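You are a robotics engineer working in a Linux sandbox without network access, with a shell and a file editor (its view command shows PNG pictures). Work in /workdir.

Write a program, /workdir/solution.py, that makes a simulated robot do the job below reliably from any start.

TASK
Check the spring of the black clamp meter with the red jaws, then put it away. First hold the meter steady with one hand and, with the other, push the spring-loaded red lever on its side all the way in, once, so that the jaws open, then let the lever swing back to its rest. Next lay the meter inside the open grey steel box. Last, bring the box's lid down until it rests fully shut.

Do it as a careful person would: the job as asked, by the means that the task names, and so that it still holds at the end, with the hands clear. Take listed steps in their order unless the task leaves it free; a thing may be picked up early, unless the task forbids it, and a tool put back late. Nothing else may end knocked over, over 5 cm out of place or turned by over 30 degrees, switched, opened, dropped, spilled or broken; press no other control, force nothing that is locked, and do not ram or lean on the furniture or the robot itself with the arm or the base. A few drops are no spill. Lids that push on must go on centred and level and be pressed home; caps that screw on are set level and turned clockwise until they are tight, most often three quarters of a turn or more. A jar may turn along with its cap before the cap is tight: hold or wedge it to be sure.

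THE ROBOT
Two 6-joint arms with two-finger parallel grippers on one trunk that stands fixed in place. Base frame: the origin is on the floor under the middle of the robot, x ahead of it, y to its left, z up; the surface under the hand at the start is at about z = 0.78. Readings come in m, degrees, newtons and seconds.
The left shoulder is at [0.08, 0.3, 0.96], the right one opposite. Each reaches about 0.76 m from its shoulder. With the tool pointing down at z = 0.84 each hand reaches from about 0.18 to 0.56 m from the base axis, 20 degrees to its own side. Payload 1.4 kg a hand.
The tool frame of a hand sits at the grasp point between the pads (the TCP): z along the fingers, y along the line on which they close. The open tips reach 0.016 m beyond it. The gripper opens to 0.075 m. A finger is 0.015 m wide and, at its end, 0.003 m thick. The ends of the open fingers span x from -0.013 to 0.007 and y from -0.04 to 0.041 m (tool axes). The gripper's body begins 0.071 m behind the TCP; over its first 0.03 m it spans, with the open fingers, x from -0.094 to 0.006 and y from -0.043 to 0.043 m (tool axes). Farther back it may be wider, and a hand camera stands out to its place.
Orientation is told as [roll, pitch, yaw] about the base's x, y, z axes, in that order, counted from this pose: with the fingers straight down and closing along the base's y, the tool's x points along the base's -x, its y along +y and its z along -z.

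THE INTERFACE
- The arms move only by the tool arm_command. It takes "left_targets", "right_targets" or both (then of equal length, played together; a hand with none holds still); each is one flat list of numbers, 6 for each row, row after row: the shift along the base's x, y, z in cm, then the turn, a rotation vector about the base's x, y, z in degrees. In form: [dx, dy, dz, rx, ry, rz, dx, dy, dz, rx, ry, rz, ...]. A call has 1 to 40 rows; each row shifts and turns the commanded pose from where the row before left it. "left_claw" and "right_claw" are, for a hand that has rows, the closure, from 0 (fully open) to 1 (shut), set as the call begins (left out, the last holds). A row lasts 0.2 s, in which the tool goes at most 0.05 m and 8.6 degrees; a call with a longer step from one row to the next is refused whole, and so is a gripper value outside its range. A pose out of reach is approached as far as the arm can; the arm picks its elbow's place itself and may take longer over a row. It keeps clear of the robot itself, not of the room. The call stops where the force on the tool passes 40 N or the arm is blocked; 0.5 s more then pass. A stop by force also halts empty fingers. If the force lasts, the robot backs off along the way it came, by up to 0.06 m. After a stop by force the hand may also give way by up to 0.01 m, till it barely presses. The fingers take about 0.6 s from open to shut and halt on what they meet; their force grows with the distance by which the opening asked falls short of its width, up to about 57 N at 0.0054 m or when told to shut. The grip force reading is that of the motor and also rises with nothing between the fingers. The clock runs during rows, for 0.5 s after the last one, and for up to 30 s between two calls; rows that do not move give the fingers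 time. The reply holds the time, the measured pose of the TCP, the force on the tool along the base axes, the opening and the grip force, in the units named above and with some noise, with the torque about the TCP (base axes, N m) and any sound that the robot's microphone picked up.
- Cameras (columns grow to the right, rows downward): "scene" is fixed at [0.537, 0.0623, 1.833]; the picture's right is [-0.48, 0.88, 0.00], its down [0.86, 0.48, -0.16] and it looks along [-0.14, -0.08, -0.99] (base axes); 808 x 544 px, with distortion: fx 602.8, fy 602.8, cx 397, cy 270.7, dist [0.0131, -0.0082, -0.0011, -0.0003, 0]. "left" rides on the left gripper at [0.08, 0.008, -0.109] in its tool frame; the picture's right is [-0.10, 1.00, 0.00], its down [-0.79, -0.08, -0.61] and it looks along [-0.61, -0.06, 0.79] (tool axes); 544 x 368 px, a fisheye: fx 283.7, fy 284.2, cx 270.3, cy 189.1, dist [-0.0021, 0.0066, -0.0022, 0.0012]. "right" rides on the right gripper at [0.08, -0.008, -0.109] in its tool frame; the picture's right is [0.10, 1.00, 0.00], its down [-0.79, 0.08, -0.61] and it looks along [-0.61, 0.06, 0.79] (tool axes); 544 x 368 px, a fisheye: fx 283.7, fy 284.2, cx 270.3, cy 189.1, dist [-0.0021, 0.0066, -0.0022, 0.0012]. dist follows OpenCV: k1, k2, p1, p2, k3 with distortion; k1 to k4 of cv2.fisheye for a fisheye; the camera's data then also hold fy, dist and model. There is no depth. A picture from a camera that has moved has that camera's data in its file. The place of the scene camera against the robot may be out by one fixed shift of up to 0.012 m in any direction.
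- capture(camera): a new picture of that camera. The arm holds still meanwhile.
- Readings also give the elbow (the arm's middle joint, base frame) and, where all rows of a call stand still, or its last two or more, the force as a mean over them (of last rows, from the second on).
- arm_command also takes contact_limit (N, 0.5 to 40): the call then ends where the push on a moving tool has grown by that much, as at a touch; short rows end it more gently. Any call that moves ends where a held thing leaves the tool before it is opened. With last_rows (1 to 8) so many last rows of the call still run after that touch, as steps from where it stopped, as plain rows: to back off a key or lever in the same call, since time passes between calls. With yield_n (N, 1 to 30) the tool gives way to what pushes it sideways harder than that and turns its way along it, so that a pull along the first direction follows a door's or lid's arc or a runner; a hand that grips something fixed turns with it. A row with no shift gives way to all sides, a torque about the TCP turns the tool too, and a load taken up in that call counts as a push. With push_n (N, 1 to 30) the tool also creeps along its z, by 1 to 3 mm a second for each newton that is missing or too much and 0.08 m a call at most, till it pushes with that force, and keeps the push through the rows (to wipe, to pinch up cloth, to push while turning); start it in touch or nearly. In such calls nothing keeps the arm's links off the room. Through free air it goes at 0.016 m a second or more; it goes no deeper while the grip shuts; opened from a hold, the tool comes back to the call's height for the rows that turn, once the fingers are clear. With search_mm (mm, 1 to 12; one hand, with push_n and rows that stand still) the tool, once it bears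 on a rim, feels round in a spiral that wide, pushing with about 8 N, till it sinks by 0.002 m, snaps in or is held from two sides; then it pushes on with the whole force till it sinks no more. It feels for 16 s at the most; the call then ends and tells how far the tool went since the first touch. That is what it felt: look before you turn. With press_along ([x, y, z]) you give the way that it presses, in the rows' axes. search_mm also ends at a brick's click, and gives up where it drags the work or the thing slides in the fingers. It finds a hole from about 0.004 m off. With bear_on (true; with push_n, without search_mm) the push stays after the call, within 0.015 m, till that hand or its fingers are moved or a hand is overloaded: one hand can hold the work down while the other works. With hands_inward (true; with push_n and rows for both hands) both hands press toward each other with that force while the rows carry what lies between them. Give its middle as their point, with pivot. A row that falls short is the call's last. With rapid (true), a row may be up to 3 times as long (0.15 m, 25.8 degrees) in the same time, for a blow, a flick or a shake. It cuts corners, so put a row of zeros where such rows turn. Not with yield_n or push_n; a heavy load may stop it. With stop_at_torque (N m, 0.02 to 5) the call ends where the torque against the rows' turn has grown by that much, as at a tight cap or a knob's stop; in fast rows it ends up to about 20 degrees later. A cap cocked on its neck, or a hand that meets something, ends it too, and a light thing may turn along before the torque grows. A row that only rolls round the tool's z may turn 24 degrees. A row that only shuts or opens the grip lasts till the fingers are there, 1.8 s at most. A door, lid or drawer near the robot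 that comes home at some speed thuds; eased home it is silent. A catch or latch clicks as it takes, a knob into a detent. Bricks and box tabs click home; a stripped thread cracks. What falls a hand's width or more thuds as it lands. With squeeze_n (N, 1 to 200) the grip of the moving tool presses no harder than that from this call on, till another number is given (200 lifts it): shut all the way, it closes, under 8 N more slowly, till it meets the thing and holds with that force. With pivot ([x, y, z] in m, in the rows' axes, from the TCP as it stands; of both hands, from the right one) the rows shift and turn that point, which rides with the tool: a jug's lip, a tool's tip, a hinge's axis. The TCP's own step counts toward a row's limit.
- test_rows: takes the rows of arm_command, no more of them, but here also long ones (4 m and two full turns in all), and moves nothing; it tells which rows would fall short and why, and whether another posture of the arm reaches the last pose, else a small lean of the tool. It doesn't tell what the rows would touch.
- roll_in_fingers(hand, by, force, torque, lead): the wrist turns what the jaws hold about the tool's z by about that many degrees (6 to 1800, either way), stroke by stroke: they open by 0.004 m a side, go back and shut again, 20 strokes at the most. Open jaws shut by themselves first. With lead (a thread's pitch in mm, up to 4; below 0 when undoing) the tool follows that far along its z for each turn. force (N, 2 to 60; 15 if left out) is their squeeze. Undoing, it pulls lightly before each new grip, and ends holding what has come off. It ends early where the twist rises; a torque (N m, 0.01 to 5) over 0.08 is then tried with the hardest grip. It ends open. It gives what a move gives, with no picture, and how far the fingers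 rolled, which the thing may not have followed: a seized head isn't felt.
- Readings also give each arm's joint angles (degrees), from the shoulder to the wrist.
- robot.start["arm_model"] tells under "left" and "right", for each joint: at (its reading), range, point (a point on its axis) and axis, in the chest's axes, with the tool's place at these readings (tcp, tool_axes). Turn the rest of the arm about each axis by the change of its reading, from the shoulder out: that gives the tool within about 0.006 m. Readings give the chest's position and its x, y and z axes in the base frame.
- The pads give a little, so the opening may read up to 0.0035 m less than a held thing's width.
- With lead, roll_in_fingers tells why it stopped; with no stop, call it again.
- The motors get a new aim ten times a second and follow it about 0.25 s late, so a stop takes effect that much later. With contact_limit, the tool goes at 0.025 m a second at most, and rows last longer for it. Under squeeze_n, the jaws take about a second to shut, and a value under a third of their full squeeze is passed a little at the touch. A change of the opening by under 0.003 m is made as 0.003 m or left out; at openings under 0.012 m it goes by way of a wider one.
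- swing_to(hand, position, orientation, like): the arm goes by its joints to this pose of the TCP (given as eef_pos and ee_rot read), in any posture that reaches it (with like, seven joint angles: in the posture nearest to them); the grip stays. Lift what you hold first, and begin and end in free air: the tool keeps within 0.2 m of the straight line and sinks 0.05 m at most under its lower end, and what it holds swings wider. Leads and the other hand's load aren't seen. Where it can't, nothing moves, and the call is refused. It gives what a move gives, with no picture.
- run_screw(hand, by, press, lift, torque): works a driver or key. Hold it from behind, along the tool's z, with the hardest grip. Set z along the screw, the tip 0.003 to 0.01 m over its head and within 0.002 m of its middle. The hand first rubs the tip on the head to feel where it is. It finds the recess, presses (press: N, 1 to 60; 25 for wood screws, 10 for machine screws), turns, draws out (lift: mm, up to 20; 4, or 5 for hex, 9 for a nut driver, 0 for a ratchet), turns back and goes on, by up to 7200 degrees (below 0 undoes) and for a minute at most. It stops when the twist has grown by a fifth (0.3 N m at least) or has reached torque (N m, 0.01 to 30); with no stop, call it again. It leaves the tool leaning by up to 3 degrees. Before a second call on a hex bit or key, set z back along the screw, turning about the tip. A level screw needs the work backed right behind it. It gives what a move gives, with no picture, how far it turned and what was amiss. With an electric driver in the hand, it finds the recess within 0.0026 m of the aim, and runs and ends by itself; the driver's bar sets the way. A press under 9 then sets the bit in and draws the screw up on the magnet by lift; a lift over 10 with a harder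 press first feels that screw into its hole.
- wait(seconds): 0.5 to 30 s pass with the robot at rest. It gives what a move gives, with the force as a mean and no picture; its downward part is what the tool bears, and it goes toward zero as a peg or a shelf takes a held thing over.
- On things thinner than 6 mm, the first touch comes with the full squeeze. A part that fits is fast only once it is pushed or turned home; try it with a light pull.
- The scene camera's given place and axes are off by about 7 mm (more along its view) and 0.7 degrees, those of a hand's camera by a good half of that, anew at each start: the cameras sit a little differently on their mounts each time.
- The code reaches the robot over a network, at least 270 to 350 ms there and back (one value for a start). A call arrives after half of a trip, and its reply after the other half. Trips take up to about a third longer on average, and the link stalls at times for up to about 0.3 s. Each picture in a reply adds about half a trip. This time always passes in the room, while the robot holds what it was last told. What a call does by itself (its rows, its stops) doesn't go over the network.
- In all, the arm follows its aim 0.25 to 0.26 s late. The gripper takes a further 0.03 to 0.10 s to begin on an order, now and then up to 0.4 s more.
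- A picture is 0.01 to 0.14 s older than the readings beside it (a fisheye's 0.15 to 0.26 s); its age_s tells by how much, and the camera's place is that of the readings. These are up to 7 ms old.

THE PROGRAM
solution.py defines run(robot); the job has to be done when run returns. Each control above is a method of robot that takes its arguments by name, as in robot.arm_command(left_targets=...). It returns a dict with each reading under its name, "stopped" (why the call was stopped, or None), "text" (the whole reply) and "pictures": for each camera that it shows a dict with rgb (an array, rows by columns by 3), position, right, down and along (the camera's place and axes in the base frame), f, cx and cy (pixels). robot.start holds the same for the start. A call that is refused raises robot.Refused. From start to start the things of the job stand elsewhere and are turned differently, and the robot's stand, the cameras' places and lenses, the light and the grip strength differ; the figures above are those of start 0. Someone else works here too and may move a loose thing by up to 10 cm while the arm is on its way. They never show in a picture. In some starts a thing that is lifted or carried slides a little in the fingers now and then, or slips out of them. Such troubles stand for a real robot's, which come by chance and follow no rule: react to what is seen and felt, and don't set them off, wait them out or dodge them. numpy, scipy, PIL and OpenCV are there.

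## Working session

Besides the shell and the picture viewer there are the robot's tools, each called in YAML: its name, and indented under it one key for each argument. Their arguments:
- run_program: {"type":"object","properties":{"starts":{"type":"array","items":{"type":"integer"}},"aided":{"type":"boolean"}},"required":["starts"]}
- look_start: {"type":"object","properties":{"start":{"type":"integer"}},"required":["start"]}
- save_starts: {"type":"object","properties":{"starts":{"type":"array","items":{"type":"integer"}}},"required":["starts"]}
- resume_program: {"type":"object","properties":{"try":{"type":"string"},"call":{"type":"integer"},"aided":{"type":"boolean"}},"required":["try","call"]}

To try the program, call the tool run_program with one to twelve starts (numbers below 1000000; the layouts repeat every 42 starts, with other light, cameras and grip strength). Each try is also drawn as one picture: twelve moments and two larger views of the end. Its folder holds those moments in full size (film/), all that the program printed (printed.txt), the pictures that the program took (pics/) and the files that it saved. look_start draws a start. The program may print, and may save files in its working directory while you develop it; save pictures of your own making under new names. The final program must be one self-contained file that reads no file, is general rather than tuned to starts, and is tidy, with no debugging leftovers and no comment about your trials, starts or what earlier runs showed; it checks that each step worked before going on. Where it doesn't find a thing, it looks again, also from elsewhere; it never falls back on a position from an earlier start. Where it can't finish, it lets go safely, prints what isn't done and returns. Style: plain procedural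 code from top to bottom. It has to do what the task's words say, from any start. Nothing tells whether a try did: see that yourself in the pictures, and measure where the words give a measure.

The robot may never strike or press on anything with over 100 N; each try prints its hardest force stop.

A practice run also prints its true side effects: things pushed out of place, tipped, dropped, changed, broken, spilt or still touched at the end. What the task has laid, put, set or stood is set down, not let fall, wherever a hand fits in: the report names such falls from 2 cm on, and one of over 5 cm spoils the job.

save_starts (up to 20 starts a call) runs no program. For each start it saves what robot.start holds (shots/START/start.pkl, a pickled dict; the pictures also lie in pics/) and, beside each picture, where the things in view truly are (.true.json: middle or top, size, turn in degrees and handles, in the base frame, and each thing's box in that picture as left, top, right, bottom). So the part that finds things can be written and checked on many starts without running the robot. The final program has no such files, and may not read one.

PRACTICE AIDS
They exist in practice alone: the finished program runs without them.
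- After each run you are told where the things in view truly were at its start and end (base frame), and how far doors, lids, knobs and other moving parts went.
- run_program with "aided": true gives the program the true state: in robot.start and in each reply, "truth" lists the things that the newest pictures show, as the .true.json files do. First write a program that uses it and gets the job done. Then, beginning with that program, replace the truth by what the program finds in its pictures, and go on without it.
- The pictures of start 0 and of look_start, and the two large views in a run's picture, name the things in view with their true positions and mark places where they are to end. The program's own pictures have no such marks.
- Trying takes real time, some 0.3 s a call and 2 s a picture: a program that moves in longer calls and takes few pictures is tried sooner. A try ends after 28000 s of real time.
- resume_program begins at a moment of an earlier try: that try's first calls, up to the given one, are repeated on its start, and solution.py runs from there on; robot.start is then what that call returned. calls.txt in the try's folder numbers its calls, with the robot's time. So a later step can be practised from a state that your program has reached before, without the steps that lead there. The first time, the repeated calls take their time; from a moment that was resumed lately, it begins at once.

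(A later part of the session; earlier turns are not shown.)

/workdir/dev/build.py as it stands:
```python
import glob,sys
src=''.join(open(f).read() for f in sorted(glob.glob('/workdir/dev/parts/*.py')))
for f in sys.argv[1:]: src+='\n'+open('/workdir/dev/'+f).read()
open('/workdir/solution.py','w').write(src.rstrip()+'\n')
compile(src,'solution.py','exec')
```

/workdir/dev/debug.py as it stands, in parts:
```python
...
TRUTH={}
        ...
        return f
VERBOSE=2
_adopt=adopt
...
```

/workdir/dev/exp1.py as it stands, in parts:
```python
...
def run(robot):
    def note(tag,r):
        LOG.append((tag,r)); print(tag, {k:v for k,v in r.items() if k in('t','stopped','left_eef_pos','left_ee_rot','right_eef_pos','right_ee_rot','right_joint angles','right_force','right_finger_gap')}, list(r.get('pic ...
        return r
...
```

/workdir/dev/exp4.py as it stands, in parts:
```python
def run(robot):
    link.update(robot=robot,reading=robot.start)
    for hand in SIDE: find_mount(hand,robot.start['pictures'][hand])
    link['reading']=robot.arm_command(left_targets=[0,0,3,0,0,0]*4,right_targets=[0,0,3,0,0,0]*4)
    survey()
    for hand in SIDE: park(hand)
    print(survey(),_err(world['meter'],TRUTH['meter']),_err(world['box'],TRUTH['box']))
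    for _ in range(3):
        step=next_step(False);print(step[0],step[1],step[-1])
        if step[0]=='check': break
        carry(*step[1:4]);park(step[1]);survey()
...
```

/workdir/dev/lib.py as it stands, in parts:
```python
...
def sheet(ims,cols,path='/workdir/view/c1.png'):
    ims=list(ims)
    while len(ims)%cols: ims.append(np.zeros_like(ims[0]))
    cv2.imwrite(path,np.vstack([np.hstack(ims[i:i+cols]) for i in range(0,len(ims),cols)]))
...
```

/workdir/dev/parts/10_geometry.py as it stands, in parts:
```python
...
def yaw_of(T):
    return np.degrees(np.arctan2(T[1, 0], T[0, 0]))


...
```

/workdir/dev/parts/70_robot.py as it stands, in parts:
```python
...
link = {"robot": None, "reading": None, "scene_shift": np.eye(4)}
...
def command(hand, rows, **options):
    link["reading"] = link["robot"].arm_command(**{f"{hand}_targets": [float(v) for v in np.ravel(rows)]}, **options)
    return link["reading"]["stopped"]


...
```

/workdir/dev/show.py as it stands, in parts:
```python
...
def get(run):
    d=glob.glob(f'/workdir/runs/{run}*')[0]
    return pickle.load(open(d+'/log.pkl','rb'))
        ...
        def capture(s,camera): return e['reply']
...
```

run_program:
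  starts: [10]
  aided: true

```text
start 10: the program ran to its end; ended at 120 s after 81 calls; force stops 0; side effects: none; picture: runs/009_start10/film.png
truly, at the start (base frame, m): clamp meter middle [0.436, -0.093, 0.795], turned 135.0 degrees; clamp meter jaw lever middle [0.422, -0.042, 0.795], turned to -0.0 degrees (shut 0.0, open 24.0); cash box top [0.394, 0.249, 0.784], turned -91.0 degrees; cash box lid middle [0.524, 0.247, 0.914], turned to 105.0 degrees (shut 0.0, open 105.0); cash box middle [0.394, 0.249, 0.806], turned -91.0 degrees; bit case latch middle [0.642, -0.411, 0.825], turned to -0.0 degrees (shut 0.0, open 100.0); inner red case latch middle [0.691, 0.426, 0.864], turned to 0.0 degrees (shut 0.0, open 110.0); bit case lid middle [0.764, -0.397, 0.835], turned to -0.0 degrees (shut 0.0, open 100.0); wooden bit case middle [0.76, -0.398, 0.804], turned -83.0 degrees; grinding point middle [0.813, -0.28, 0.813], turned -84.0 degrees; grinding point middle [0.815, -0.298, 0.813], turned -83.0 degrees; grinding point middle [0.818, -0.316, 0.813], turned -83.0 degrees; grinding point middle [0.82, -0.334, 0.813], turned -83.0 degrees; grinding point middle [0.826, -0.389, 0.813], turned -83.0 degrees; grinding point middle [0.828, -0.407, 0.813], turned -83.0 degrees
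truly, at the end (base frame, m): clamp meter middle [0.347, -0.081, 0.795], turned 150.0 degrees; clamp meter jaw lever middle [0.32, -0.035, 0.795], turned to -0.0 degrees (shut 0.0, open 24.0); cash box top [0.394, 0.249, 0.784], turned -91.0 degrees; cash box lid middle [0.524, 0.247, 0.914], turned to 105.0 degrees (shut 0.0, open 105.0); cash box middle [0.394, 0.249, 0.806], turned -91.0 degrees; bit case latch middle [0.642, -0.411, 0.825], turned to -0.0 degrees (shut 0.0, open 100.0); grinding point middle [0.813, -0.28, 0.813], turned -84.0 degrees; grinding point middle [0.815, -0.298, 0.813], turned -83.0 degrees
truly, parts that move: clamp meter jaw lever turns from 0 (shut) to 24 (open) degrees: -0 at the start, -0 to 0.1 on the way, -0 at the end; cash box lid turns from 0 (shut) to 105 (open) degrees: 105 at the start, 105 to 105 on the way, 105 at the end; bit case latch turns from 0 (shut) to 100 (open) degrees: -0 at the start, -0 to -0 on the way, -0 at the end; inner red case latch turns from 0 (shut) to 110 (open) degrees: 0 at the start, 0 to 0 on the way, 0 at the end; bit case lid turns from 0 (shut) to 100 (open) degrees: -0 at the start, -0 to -0 on the way, -0 at the end
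er [  4.1 -11.5  -1.1  -0.5  -0.9   0.4] holder [  8.7 -16.8  -1.7   0.1  -0.1   0.2] [0.6, -0.1, 1.7]
61 cap left lever -0.0 lid 105.0
  fit meter 0.66 146 angle 2.6 moving 37
  fit meter 0.50 137 angle 17.1 moving 10
62 cap right lever -0.0 lid 105.0
  fit meter 0.24 120 angle 6.0 moving 0
  fit meter 0.25 116 angle 18.0 moving 0
63 t97 l 4 None [374.4 -52.5 811.9] F [0.1 5.6 2. ] gap 0.0 
  pusher in meter [  4.  -11.2  -1.1  -0.8  -1.1   0.6] holder [  8.7 -16.8  -1.7   0.1  -0.1   0.2] [0.1, 0.8, 2.1]
64 cap left lever 0.0 lid 105.0
  fit meter 0.72 145 angle 2.4 moving 42
  fit meter 0.52 136 angle 16.9 moving 11
65 cap right lever 0.0 lid 105.0
  fit meter 0.24 120 angle 6.0 moving 0
  fit meter 0.25 116 angle 18.0 moving 0
66 t100 l 4 None [374.3 -52.8 812. ] F [0.1 4.9 1.9] gap 0.0 
  pusher in meter [  4.  -10.9  -1.   -1.   -1.2   0.9] holder [  8.8 -16.7  -1.7   0.1  -0.1   0.2] [0.4, 0.5, 2.9]
67 cap left lever -0.0 lid 105.0
  fit meter 0.68 144 angle 2.5 moving 37
  fit meter 0.59 148 angle 4.9 moving 28
68 cap right lever -0.0 lid 105.0
  fit meter 0.24 121 angle 6.0 moving 0
  fit meter 0.25 116 angle 18.0 moving 0
69 t103 l 4 None [374.1 -53.3 812. ] F [0.8 6.4 3.1] gap 0.0 
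  pusher in meter [  3.9 -10.4  -1.   -1.2  -1.3   1.2] holder [  8.8 -16.7  -1.7   0.1  -0.1   0.2] [0.0, 0.3, 2.8]
70 cap left lever 0.0 lid 105.0
  fit meter 0.71 143 angle 2.5 moving 40
  fit meter 0.63 147 angle 4.9 moving 29
71 cap right lever -0.0 lid 105.0
  fit meter 0.24 120 angle 6.0 moving 0
  fit meter 0.25 116 angle 18.0 moving 0
72 cap scene lever -0.0 lid 105.0
73 t106 l 3 None [377.3 -49.9 813.2] F [-0.3  0.6 -0.2] gap 0.0 
74 t107 l 2 None [386.2 -45.2 817.1] F [ 2.3 -1.3 -1.7] gap 0.0 
75 t108 l 1 None [388.2 -40.4 814.3] F [ 0.9 -2.1  0.2] gap 0.0 
76 cap left lever -0.0 lid 105.0
  fit meter 0.71 144 angle 0.0 moving 35
  fit meter 0.47 149 angle -0.0 moving 34
  fit meter 0.18 124 angle 0.0 moving 8
  fit meter 0.21 165 angle 0.0 moving 11
  fit meter 0.22 171 angle 0.0 moving 18
  fit meter 0.41 92 angle -0.0 moving 15
  fit meter 0.17 111 angle 0.0 moving 10
  adopt left meter True rise -12.7 twist [-3.   3.7  0.3] mount 0.84 err [ -0.8 -13.7   0.1]
77 t111 l 2 None [405.6 -18.3 861.4] F [-0.3 -0.6 -2.3] gap 0.0 
78 t117 l 22 None [237.1 552.9 958.4] F [ 1.4 -0.9 -0.3] gap 0.0 
79 t118 r 1 None [ 397.6 -108.1  797.1] F [0.1 0.3 1.3] gap 74.8 
80 t120 r 4 None [ 399.1 -106.7  856.4] F [ 0.6  0.1 -2.1] gap 74.8 
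81 cap scene lever -0.0 lid 105.0
```

```bash
cd /workdir/dev; head -c 7500 ../runs/009_start10/printed.txt; python show.py 009 | tail
```

```text
1 t2 l 4 None [ 399.1  297.7 1005. ] F [-6.9 -1.  -4.2] gap 75.1 
2 cap scene lever -0.0 lid 105.0
3 t8 l 13 None [236.9 554.4 949. ] F [2.9 4.  1.5] gap 75.1 
4 t12 r 12 None [ 237.3 -554.1  946.4] F [0.8 0.1 3.7] gap 75.1 
5 cap scene lever -0.0 lid 105.0
['box', 'meter'] [-13.2   7.3   0.    0.    0.    0.1] [-15.2   3.4   0.    0.    0.   -0.5]
carry right 4.850114724911096
6 t19 r 15 None [ 451.4 -113.3  862.3] F [-4.2 -1.9 -0.1] gap 75.1 
7 cap right lever -0.0 lid 105.0
  fit meter 0.99 181 angle -0.0 moving 43
  adopt right meter True rise 4.1 twist [0.4 1.  1.6] mount 1.00 err [1.9 3.4 0.1]
8 t21 r 2 None [ 467.  -116.   830.3] F [-5.4 -2.1  1.8] gap 75.1 
9 t22 r 1 None [ 463.4 -117.9  825. ] F [10.7  4.  -1.4] gap 75.1 
10 t23 r 1 None [ 465.7 -117.4  833. ] F [-6.5 -2.2 -1.7] gap 75.1 
11 cap right lever -0.0 lid 105.0
  fit meter 0.97 163 angle 0.0 moving 34
  adopt right meter True rise 4.1 twist [0.  0.8 1.4] mount 1.00 err [2.2 2.7 0.1]
12 t25 r 1 None [ 467.3 -116.8  832.2] F [-9.9 -2.1 -0.6] gap 75.1 
13 t26 r 1 None [ 465.4 -119.4  826.1] F [2.8 1.8 1.1] gap 75.1 
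14 t27 r 1 None [ 464.8 -117.6  828.9] F [-6.5 -1.6 -0.1] gap 75.1 
15 t29 r 4 None [ 465.3 -117.4  798.5] F [0.5 0.5 2.4] gap 75.1 
16 cap right lever -0.0 lid 105.0
  fit meter 0.93 161 angle -0.0 moving 31
  adopt right meter True rise 3.3 twist [0.  0.7 1.4] mount 1.00 err [3.1 3.2 0.1]
17 t32 r 1 None [ 465.1 -117.5  797.7] F [-4.  -0.8  0.8] gap 59.8 
18 cap right lever -0.0 lid 105.0
  fit meter 0.90 141 angle -0.0 moving 32
19 t34 r 3 None [ 463.4 -120.   810.1] F [-0.2 -0.4 -5. ] gap 59.8 
20 t35 r 2 None [ 466.4 -117.8  824. ] F [ 3.6  1.2 -4.6] gap 59.8 
21 t37 r 5 None [381.1 -95.9 824.7] F [ 0.4 -0.1 -2.9] gap 59.8 
22 cap right lever -0.0 lid 105.0
  fit meter 0.92 141 angle 0.0 moving 29
23 t40 r 7 None [381.7 -94.3 798.4] F [ 1.5 -0.5  2. ] gap 59.8 
24 t42 r 1 None [382.  -95.1 798.3] F [0.  0.3 0.3] gap 74.8 
25 t44 r 3 None [382.9 -91.5 861.9] F [-1.1 -0.8 -3.9] gap 74.8 
26 t48 r 15 None [ 237.6 -551.5  943.3] F [-1.8  3.8 -1.2] gap 74.8 
27 cap scene lever -0.0 lid 105.0
check right 4.747362252150591
28 t55 r 15 None [ 400.5 -107.7  860.4] F [-9.5 -3.  -0.5] gap 74.8 
29 cap right lever -0.0 lid 105.0
  fit meter 0.96 165 angle 0.0 moving 32
  adopt right meter True rise 4.9 twist [-0.5  0.7  1.1] mount 1.00 err [-1.   3.   0.1]
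30 t57 r 2 None [ 397.  -106.   830.2] F [ 0.2 -1.4  3. ] gap 74.8 
31 t58 r 1 None [ 399.4 -108.5  829.1] F [-6.1 -1.6 -0.1] gap 74.8 
32 cap right lever -0.0 lid 105.0
  fit meter 0.95 158 angle -0.0 moving 28
  adopt right meter True rise 4.5 twist [-0.5  0.4  1. ] mount 1.00 err [-0.5  2.3  0.1]
33 t60 r 4 None [ 398.  -107.9  797.9] F [0.6 0.4 1.5] gap 74.8 
34 cap right lever -0.0 lid 105.0
  fit meter 0.92 137 angle -0.0 moving 21
  adopt right meter True rise 3.5 twist [-0.4  0.2  1.1] mount 1.00 err [-0.2  2.9  0.1]
35 t63 r 1 None [ 397.8 -107.   797.2] F [0.8 0.1 1.3] gap 59.8 
36 cap right lever -0.0 lid 105.0
  fit meter 0.97 121 angle 0.0 moving 22
37 t68 l 19 None [405.3   3.6 850.2] F [-2.4  1.4  0.2] gap 75.1 
38 cap left lever -0.0 lid 105.0
  fit meter 0.80 141 angle -0.0 moving 22
  adopt left meter True rise -9.9 twist [-2.7  3.5 -0.4] mount 0.84 err [  0.2 -11.5   0.1]
39 t70 l 1 None [406.9   2.5 850. ] F [-4.2  2.1  0.3] gap 0.0 
40 t72 l 2 None [387.2 -34.3 824.4] F [1.1 0.3 2.2] gap 0.0 
41 t73 l 1 None [389.  -36.  824.9] F [-6.5  3.3  0.7] gap 0.0 
42 cap left lever -0.0 lid 105.0
  fit meter 0.77 131 angle 0.0 moving 36
  adopt left meter True rise -13.9 twist [-2.2  3.4 -0.5] mount 0.84 err [ -1.  -13.    0.1]
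43 t75 l 1 None [385.3 -37.2 813.7] F [-3.7  3.6  2.4] gap 0.0 
44 t76 l 1 None [391.1 -37.5 817.2] F [-3.8  2.7  0.3] gap 0.0 
45 t77 l 1 None [385.6 -37.6 812.7] F [ 0.5 -0.5  2.2] gap 0.0 
46 cap left lever -0.0 lid 105.0
  fit meter 0.64 156 angle 0.0 moving 37
  fit meter 0.47 157 angle -0.0 moving 34
  fit meter 0.22 131 angle 0.0 moving 8
  fit meter 0.18 154 angle 0.0 moving 13
  fit meter 0.25 165 angle 0.0 moving 13
  fit meter 0.25 91 angle 0.0 moving 5
  fit meter 0.40 84 angle -0.0 moving 11
  adopt left meter True rise -12.5 twist [-2.9  3.6  0. ] mount 0.84 err [ -2.6 -15.8   0.1]
47 t80 l 1 None [384.7 -38.1 810.5] F [-3.4  3.   1.2] gap 0.0 
48 t80 l 1 None [387.8 -41.9 814.3] F [-2.7  2.1 -0.6] gap 0.0 
49 t82 l 1 None [385.3 -38.9 812.3] F [ 2.9 -1.4 -2.9] gap 0.0 
50 cap scene lever -0.0 lid 105.0
51 t84 l 7 None [378.9 -45.7 812.3] F [-0.3  0.7 -0.8] gap 0.0 
  pusher in meter [  3.5 -19.4  -0.7   0.2  -0.6  -0.5] holder [  8.7 -16.8  -1.7   0.1  -0.    0.1] [0.9, 0.6, 2.4]
52 cap left lever -0.0 lid 105.0
  fit meter 0.65 154 angle 2.1 moving 39
  fit meter 0.56 153 angle 7.8 moving 29
53 cap right lever -0.0 lid 105.0
  fit meter 0.23 124 angle 6.0 moving 0
  fit meter 0.25 116 angle 18.0 moving 0
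54 t87 l 5 None [375.3 -49.7 812.2] F [-0.6  2.  -0.1] gap 0.0 
  pusher in meter [  4.6 -14.1  -0.8   0.1  -0.7  -0.4] holder [  8.8 -16.9  -1.7   0.1  -0.    0.1] [0.7, 0.2, 1.3]
55 cap left lever -0.0 lid 105.0
  fit meter 0.63 147 angle 2.4 moving 35
  fit meter 0.50 139 angle 17.4 moving 11
56 cap right lever -0.0 lid 105.0
  fit meter 0.23 123 angle 6.0 moving 0
  fit meter 0.25 116 angle 18.0 moving 0
57 t91 l 5 None [374.8 -51.4 812. ] F [-0.9  2.  -0.6] gap 0.0 
  pusher in meter [  4.2 -12.4  -1.   -0.3  -0.8  -0. ] holder [  8.8 -16.9  -1.7   0.1  -0.    0.1] [0.8, 0.5, 1.7]
58 cap left lever -0.0 lid 105.0
  fit meter 0.64 147 angle 2.7 moving 34
  fit meter 0.52 138 angle 17.2 moving 12
59 cap right lever -0.0 lid 105.0
  fit meter 0.23 122 angle 6.0 moving 0
  fit meter 0.25 116 angle 18.0 moving 0
60 t94 l 5 None [374.5 -52.2 811.9] F [-0.3  4.2  0.8] gap 0.0 
  pusher in meter [  4.1 -11.5  -1.1  -0.5  -0.9   0.4] holder [  8.7 -16.8  -1.7   0.1  -0.1   0.2] [0.6, -0.1, 1.7]
61 cap left lever -0.0 lid 105.0
  fit meter 0.66 146 angle 2.6 moving 37
  fit meter 0.50 137 angle 17.1 moving 10
62 cap right lever -0.0 lid 105.0
  fit meter 0.24 120 angle 6.0 moving 0
  fit meter 0.25 116 angle 18.0 moving 0
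63 t97 l 4 None [374.4 -52.5 811.9] F [0.1 5.6 2. ] gap 0.0 
  pusher in meter [  4.  -11.2  -1.1  -0.8  -1.1   0.6] holder [  8.7 -16.8  -1.7   0.1  -0.1   0.2] [0.1, 0.8, 2.1]
64 cap left lever 0.0 lid 105.0
  fit meter 0.72 145 angle 2.4 moving 42
  fit meter 0.52 136 angle 16.9 moving 11
65 cap right lever 0.0 lid 105.0
  fit meter 0.24 120 angle 6.0 moving 0
  fit meter 0.25 116 angle 18.0 moving 0
66 t100 l 4 None [374.3 -52.8 812. ] F [0.1 4.9 1.9] gap 0.0 
  pusher in meter [  4.  -10.9  -1.   -1.   -1.2   0.9] holder [  8.8 -16.7  -1.7   0.1  -0.1   0.2] [0.4, 0.5, 2.9]
67 cap left lever -0.0 lid 105.0
  fit meter 0.68 144 angle 2.5 moving 37
  fit meter 0.59 148 angle 4.9 moving 28
68 cap right lever -0.0 lid 105.0
  fit meter 0.24 121 angle 6.0 moving 0
  fit meter 0.25 116 angle 18.0 moving 0
69 t103 l 4 None [374.1 -53.3 812. ] F [0.8 6.4 3.1] gap 0.0 
  pusher in meter [  3.9 -10.4  -1.   -1.2  -1.3   1.2] holder [  8.8 -16.7  -1.7   0.1  -0.1   0.2] [0.0, 0.3, 2.8]
70 cap left lever 0.0 lid 105.0
  fit meter 0.71 143 angle 2.5 moving 40
  fit meter 0.63 147 angle 4.9 moving 29
71 cap right lever -0.0 lid 105.0
  fit meter 0.24 120 angle 6.0 moving 0
  fit meter 0.25 116 angle 18.0 moving 0
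72 cap scene lever -0.0 lid 105.0
73 t106 l 3 None [377.3 -49.9 813.2] F [-0.3  0.6 -0.2] gap 0.0 
74 t107 l 2 None [386.2 -45.2 817.1] F [ 2.3 -1.3 -1.7] gap 0.0 
75 t1
```

View /workdir/view/c1.png

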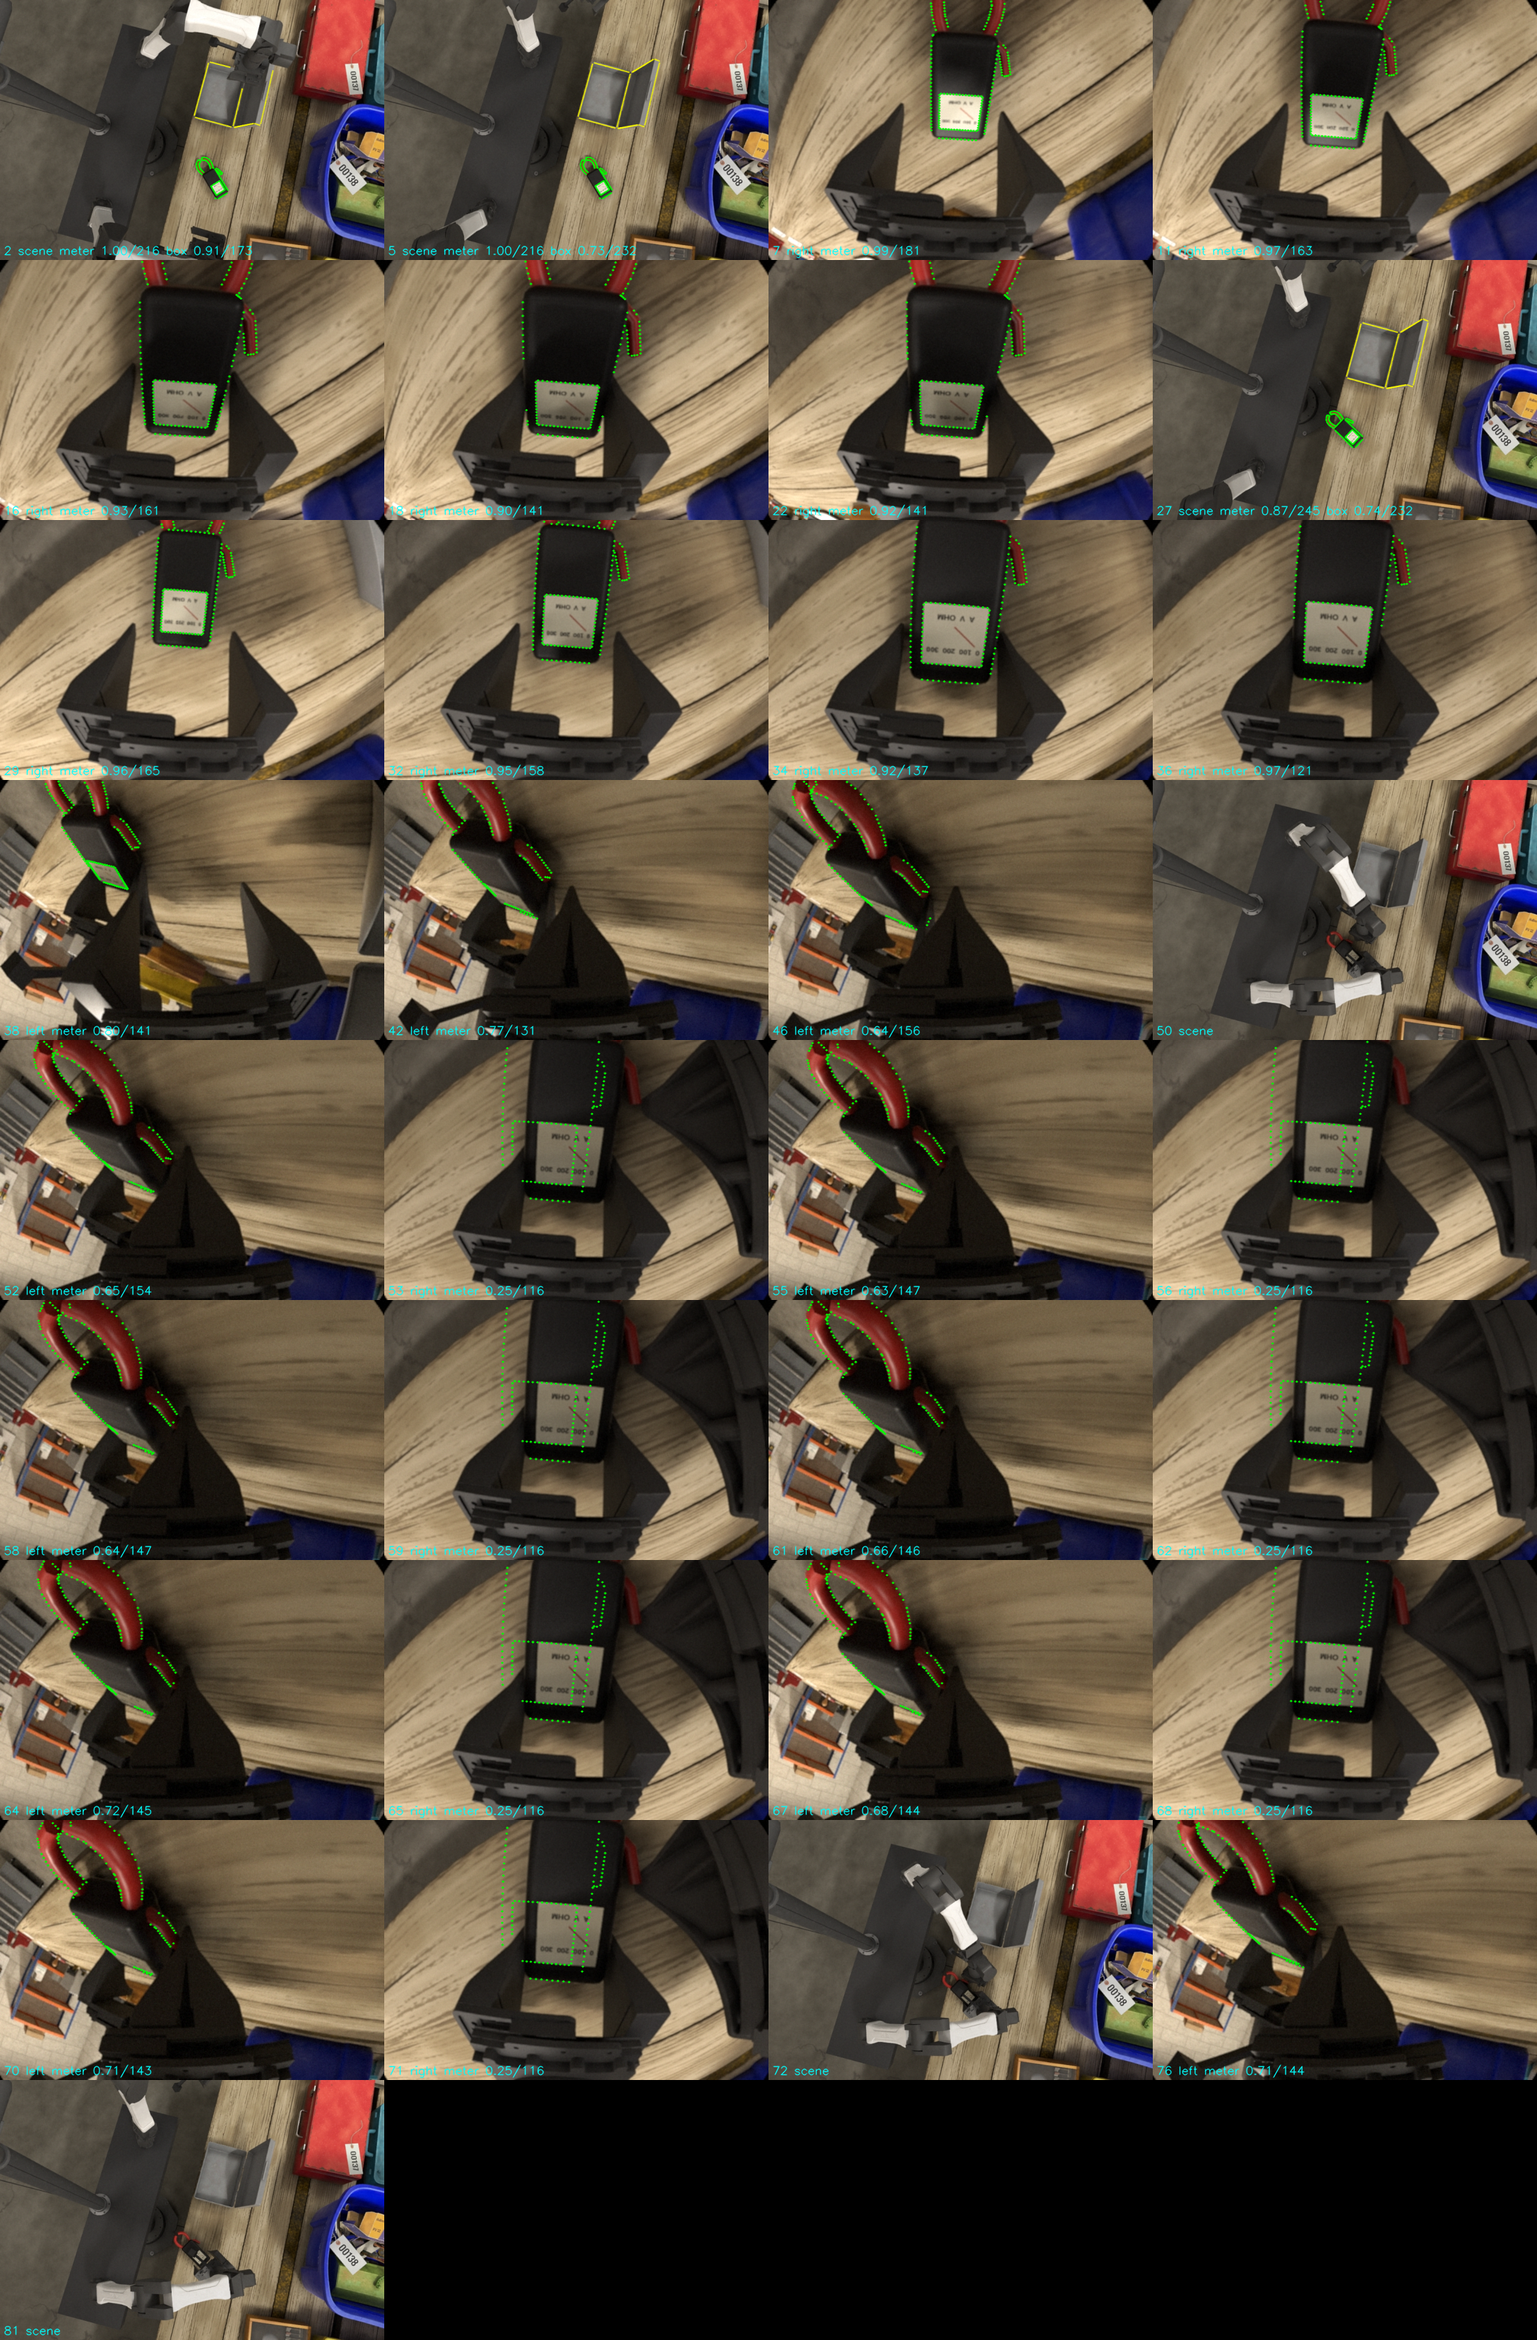

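```bash
cd /workdir/dev; cat > exp6.py <<'E'
def run(robot):
    link.update(robot=robot,reading=robot.start)
    d=np.array([-0.5,-0.866,0])
    for k in range(16):
        command('left',[np.r_[d*0.25,0,0,0]]*2+[np.zeros(6)]*3)
        r=link['reading']
        print(' R',np.array(r['right_eef_pos'])*1000,r['right_ee_rot'],r['right_force'],'gap',r['right_finger_gap'],'Lrot',r['left_ee_rot'])
        c=robot.capture(camera='right')
        print('   lever',TRUTH.get('lever'),TRUTH['meter'][:3,3]*1000,yaw_of(TRUTH['meter']))
        if TRUTH.get('lever',0)>23.5 and k%2: break
    robot.capture(camera='left')
E
sed -i 's/^VERBOSE=2/VERBOSE=2/' debug.py; python build.py exp6.py debug.py; sed -n 66,72p ../runs/009_start10/calls.txt | cut -c1-150
```

```text
66 99.7 s arm_command
67 100.0 s capture
68 100.6 s capture
69 102.6 s arm_command
70 102.9 s capture
71 103.5 s capture
72 104.2 s capture
```

resume_program:
  try: "009_start10"
  call: 69
  aided: true

```text
start 10: the program ran to its end; ended at 131 s after 25 calls; force stops 0; side effects: clamp meter is still touched; clamp meter jaw is still touched; picture: runs/010_start10/film.png
truly, at the start (base frame, m): clamp meter middle [0.436, -0.093, 0.795], turned 135.0 degrees; clamp meter jaw lever middle [0.422, -0.042, 0.795], turned to -0.0 degrees (shut 0.0, open 24.0); cash box top [0.394, 0.249, 0.784], turned -91.0 degrees; cash box lid middle [0.524, 0.247, 0.914], turned to 105.0 degrees (shut 0.0, open 105.0); cash box middle [0.394, 0.249, 0.806], turned -91.0 degrees; bit case latch middle [0.642, -0.411, 0.825], turned to -0.0 degrees (shut 0.0, open 100.0); inner red case latch middle [0.691, 0.426, 0.864], turned to 0.0 degrees (shut 0.0, open 110.0); bit case lid middle [0.764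, -0.397, 0.835], turned to -0.0 degrees (shut 0.0, open 100.0); wooden bit case middle [0.76, -0.398, 0.804], turned -83.0 degrees; grinding point middle [0.813, -0.28, 0.813], turned -84.0 degrees; grinding point middle [0.815, -0.298, 0.813], turned -83.0 degrees; grinding point middle [0.818, -0.316, 0.813], turned -83.0 degrees; grinding point middle [0.82, -0.334, 0.813], turned -83.0 degrees; grinding point middle [0.826, -0.389, 0.813], turned -83.0 degrees; grinding point middle [0.828, -0.407, 0.813], turned -83.0 degrees
truly, at the end (base frame, m): clamp meter middle [0.34, -0.095, 0.796], turned 153.0 degrees; clamp meter jaw lever middle [0.318, -0.045, 0.795], turned to 23.9 degrees (shut 0.0, open 24.0); cash box top [0.394, 0.249, 0.784], turned -91.0 degrees; cash box lid middle [0.524, 0.247, 0.914], turned to 105.0 degrees (shut 0.0, open 105.0); cash box middle [0.394, 0.249, 0.806], turned -91.0 degrees; bit case latch middle [0.642, -0.411, 0.825], turned to -0.0 degrees (shut 0.0, open 100.0); grinding point middle [0.813, -0.28, 0.813], turned -84.0 degrees; grinding point middle [0.815, -0.298, 0.813], turned -83.0 degrees
truly, parts that move: clamp meter jaw lever turns from 0 (shut) to 24 (open) degrees: -0 at the start, -0 to 24 on the way, 23.9 at the end; cash box lid turns from 0 (shut) to 105 (open) degrees: 105 at the start, 105 to 105 on the way, 105 at the end; bit case latch turns from 0 (shut) to 100 (open) degrees: -0 at the start, -0 to -0 on the way, -0 at the end; inner red case latch turns from 0 (shut) to 110 (open) degrees: 0 at the start, 0 to 0 on the way, 0 at the end; bit case lid turns from 0 (shut) to 100 (open) degrees: -0 at the start, -0 to -0 on the way, -0 at the end
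p 0.0598 Lrot [-28.6, -29.3, -13.6]
4 cap right lever 0.2 lid 105.0
   lever 0.2 [347. -81. 795.] 150.0
5 t109 l 5 None [373.3 -55.8 812.1] F [0.3 9.1 5.2] gap 0.0 
 R [ 397.4 -107.6  797.3] [-0.2, 14.9, -28.5] [-0.4, 0.8, 1.6] gap 0.0598 Lrot [-28.1, -29.3, -13.5]
6 cap right lever 0.4 lid 105.0
   lever 0.4 [347. -81. 795.] 150.0
7 t111 l 5 None [373.3 -56.5 812.3] F [ 0.4 11.   5.9] gap 0.0 
 R [ 397.3 -107.8  797.3] [-0.2, 14.9, -28.5] [0.6, -0.6, 1.7] gap 0.0598 Lrot [-27.1, -29.5, -13.5]
8 cap right lever 0.8 lid 105.0
   lever 0.8 [347. -81. 795.] 150.0
9 t114 l 5 None [372.8 -57.7 812.2] F [-0.4 10.8  6. ] gap 0.0 
 R [ 397.3 -107.9  797.3] [-0.2, 14.9, -28.4] [0.0, -0.2, 2.8] gap 0.0598 Lrot [-26.3, -29.6, -13.5]
10 cap right lever 1.2 lid 105.0
   lever 1.2 [346. -82. 795.] 150.0
11 t116 l 5 None [372.5 -58.8 812.2] F [ 0.1 12.1  6.2] gap 0.0 
 R [ 397.4 -108.   797.1] [-0.2, 14.9, -28.4] [1.2, 0.1, 1.1] gap 0.0598 Lrot [-25.5, -29.8, -13.5]
12 cap right lever 1.7 lid 105.0
   lever 1.7 [346. -82. 795.] 150.0
13 t118 l 5 None [371.2 -65.2 813. ] F [-0.9 12.3  6.3] gap 0.0 
 R [ 396.8 -109.4  797.2] [-0.3, 14.9, -27.8] [0.4, -1.0, 2.7] gap 0.0598 Lrot [-25.5, -30.3, -13.2]
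14 cap right lever 7.6 lid 105.0
   lever 7.6 [346. -84. 795.] 151.0
15 t121 l 5 None [367.6 -76.  813.3] F [-0.8  9.9  5.3] gap 0.0 
 R [ 394.9 -112.2  797.3] [-0.8, 14.9, -26.9] [0.3, -1.4, 2.7] gap 0.0598 Lrot [-26.3, -31.0, -13.4]
16 cap right lever 19.0 lid 105.0
   lever 19.0 [343. -88. 795.] 152.0
17 t123 l 5 None [367.3 -76.6 813.2] F [-1.  11.7  5.4] gap 0.0 
 R [ 394.9 -112.4  797.3] [-0.8, 14.9, -26.9] [0.2, -1.4, 2.3] gap 0.0598 Lrot [-26.1, -30.8, -13.4]
18 cap right lever 18.9 lid 105.0
   lever 18.9 [343. -88. 795.] 152.0
19 t125 l 5 None [367.1 -77.7 813.4] F [-0.7 13.5  6.9] gap 0.0 
 R [ 394.8 -112.6  797.3] [-0.8, 14.9, -26.9] [1.0, -1.4, 3.6] gap 0.0598 Lrot [-25.3, -30.9, -13.3]
20 cap right lever 19.1 lid 105.0
   lever 19.1 [343. -89. 795.] 152.0
21 t128 l 5 None [363.9 -85.4 813.7] F [-2.4 11.1  5. ] gap 0.0 heard: thud
 R [ 393.2 -116.2  797.8] [-1.5, 14.8, -26.2] [-0.1, -1.2, 3.0] gap 0.0598 Lrot [-25.3, -31.5, -13.3]
22 cap right lever 24.0 lid 105.0
   lever 24.0 [341. -94. 796.] 153.0
23 t130 l 5 None [363.7 -86.8 813.7] F [-1.1 13.3  7.2] gap 0.0 
 R [ 392.9 -117.2  798. ] [-1.7, 14.8, -26.3] [0.5, -1.1, 2.4] gap 0.0598 Lrot [-25.3, -31.2, -13.2]
24 cap right lever 23.9 lid 105.0
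   lever 23.9 [340. -95. 796.] 153.0
25 cap left lever 23.9 lid 105.0
```

```bash
cd /workdir/dev; cat > t18.py <<'E'
from show import *
L=get(sys.argv[1]);ims=[]
C=[e for e in L if e['name']=='capture']
for e in C[-6:]:
    im=e['reply']['pictures'][e['kw']['camera']]['rgb'][:,:,::-1].copy()
    im=np.uint8(255*(im/255.)**0.7)
    cv2.putText(im,'%d lever %s'%(e['n'],e['truth'].get('lever')),(5,360),0,0.6,(255,255,0),1,cv2.LINE_AA);ims.append(im)
sheet(ims,3)
for e in L:
    if e['name']!='capture': print(e['n'],e['reply']['left_joint angles'],e['reply']['left_torque'],e['reply']['right_joint angles'],e['reply']['right_torque'])
print(L[-5]['reply']['text'])
E
python t18.py 010
```

```text
1 [41.4, 33.2, 0.0, 110.9, -2.7, 76.1, 24.8] [0.0, 0.01, -0.07] [20.2, 50.8, 0.0, 78.2, 61.1, 79.0, 47.8] [-0.02, -0.09, -0.01]
3 [41.9, 33.1, 0.0, 110.6, -2.1, 77.4, 25.1] [0.02, -0.04, -0.05] [20.2, 50.8, 0.0, 78.2, 61.1, 79.0, 47.8] [0.0, -0.15, -0.04]
5 [42.3, 33.1, 0.0, 110.4, -1.7, 78.2, 25.4] [0.03, 0.01, -0.07] [20.2, 50.8, 0.0, 78.2, 61.1, 79.0, 47.7] [-0.01, -0.18, 0.01]
7 [42.8, 33.2, 0.0, 110.0, -1.1, 79.4, 25.6] [0.13, 0.06, -0.09] [20.2, 50.8, 0.0, 78.2, 61.1, 79.0, 47.7] [-0.07, -0.22, 0.02]
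9 [43.2, 33.2, 0.0, 109.6, -0.5, 80.5, 25.9] [0.17, 0.1, -0.11] [20.2, 50.8, 0.0, 78.2, 61.1, 79.0, 47.7] [-0.11, -0.26, 0.0]
11 [43.7, 33.2, 0.0, 109.3, -0.1, 81.5, 26.2] [0.23, 0.15, -0.1] [20.2, 50.8, 0.0, 78.2, 61.2, 79.1, 47.6] [-0.07, -0.23, 0.04]
13 [44.6, 33.5, 0.0, 108.8, -0.5, 82.5, 27.0] [0.21, 0.06, -0.04] [20.2, 50.8, 0.0, 78.2, 61.3, 79.2, 47.0] [0.14, -0.17, 0.05]
15 [45.9, 34.1, 0.0, 108.3, -1.6, 82.8, 27.7] [0.09, -0.05, 0.04] [20.2, 50.8, 0.0, 78.2, 61.8, 79.7, 46.0] [0.12, -0.4, 0.17]
17 [46.0, 34.2, 0.0, 108.0, -1.2, 83.0, 27.8] [-0.01, -0.03, -0.1] [20.2, 50.8, 0.0, 78.2, 61.9, 79.7, 46.0] [0.14, -0.34, 0.14]
19 [46.4, 34.3, 0.0, 107.5, -0.5, 83.9, 28.1] [0.07, -0.04, -0.1] [20.2, 50.8, 0.0, 78.2, 61.9, 79.8, 46.0] [0.14, -0.31, 0.17]
21 [47.6, 34.6, 0.0, 107.1, -1.0, 84.9, 28.8] [0.21, -0.04, -0.01] [20.1, 50.7, 0.0, 78.2, 62.5, 80.4, 45.1] [0.14, -0.38, 0.26]
23 [47.7, 34.8, 0.0, 106.6, -0.5, 85.0, 29.1] [0.04, 0.01, -0.08] [20.0, 50.7, 0.0, 78.2, 62.6, 80.5, 45.1] [0.13, -0.34, 0.23]
t: 127.6
left_eef_pos: [0.3639, -0.0854, 0.8137]
left_ee_rot: [-25.3, -31.5, -13.3]
left_force: [-2.4, 11.1, 5.0]
left_mean force: [-1.18, 13.11, 6.53]
left_torque: [0.21, -0.04, -0.01]
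left_finger_gap: 0.0
left_grasp_force: 41.6
left_joint angles: [47.6, 34.6, 0.0, 107.1, -1.0, 84.9, 28.8]
left_elbow: [0.175, 0.1749, 1.1769]
right_eef_pos: [0.3932, -0.1162, 0.7978]
right_ee_rot: [-1.5, 14.8, -26.2]
right_force: [-0.1, -1.2, 3.0]
right_mean force: [0.41, -1.31, 3.24]
right_torque: [0.14, -0.38, 0.26]
right_finger_gap: 0.0598
right_grasp_force: 55.7
right_joint angles: [20.1, 50.7, 0.0, 78.2, 62.5, 80.4, 45.1]
right_elbow: [0.271, -0.2227, 1.1271]
left joints allow a turn about the tool's z of: [150.0, -80.0]
chest position: [-0.0001, 0.0003, 0.9601]
chest axes: [[1.0, 0.0, 0.0001], [0.0, 1.0, -0.0001], [-0.0001, 0.0001, 1.0]]
heard: thud
```

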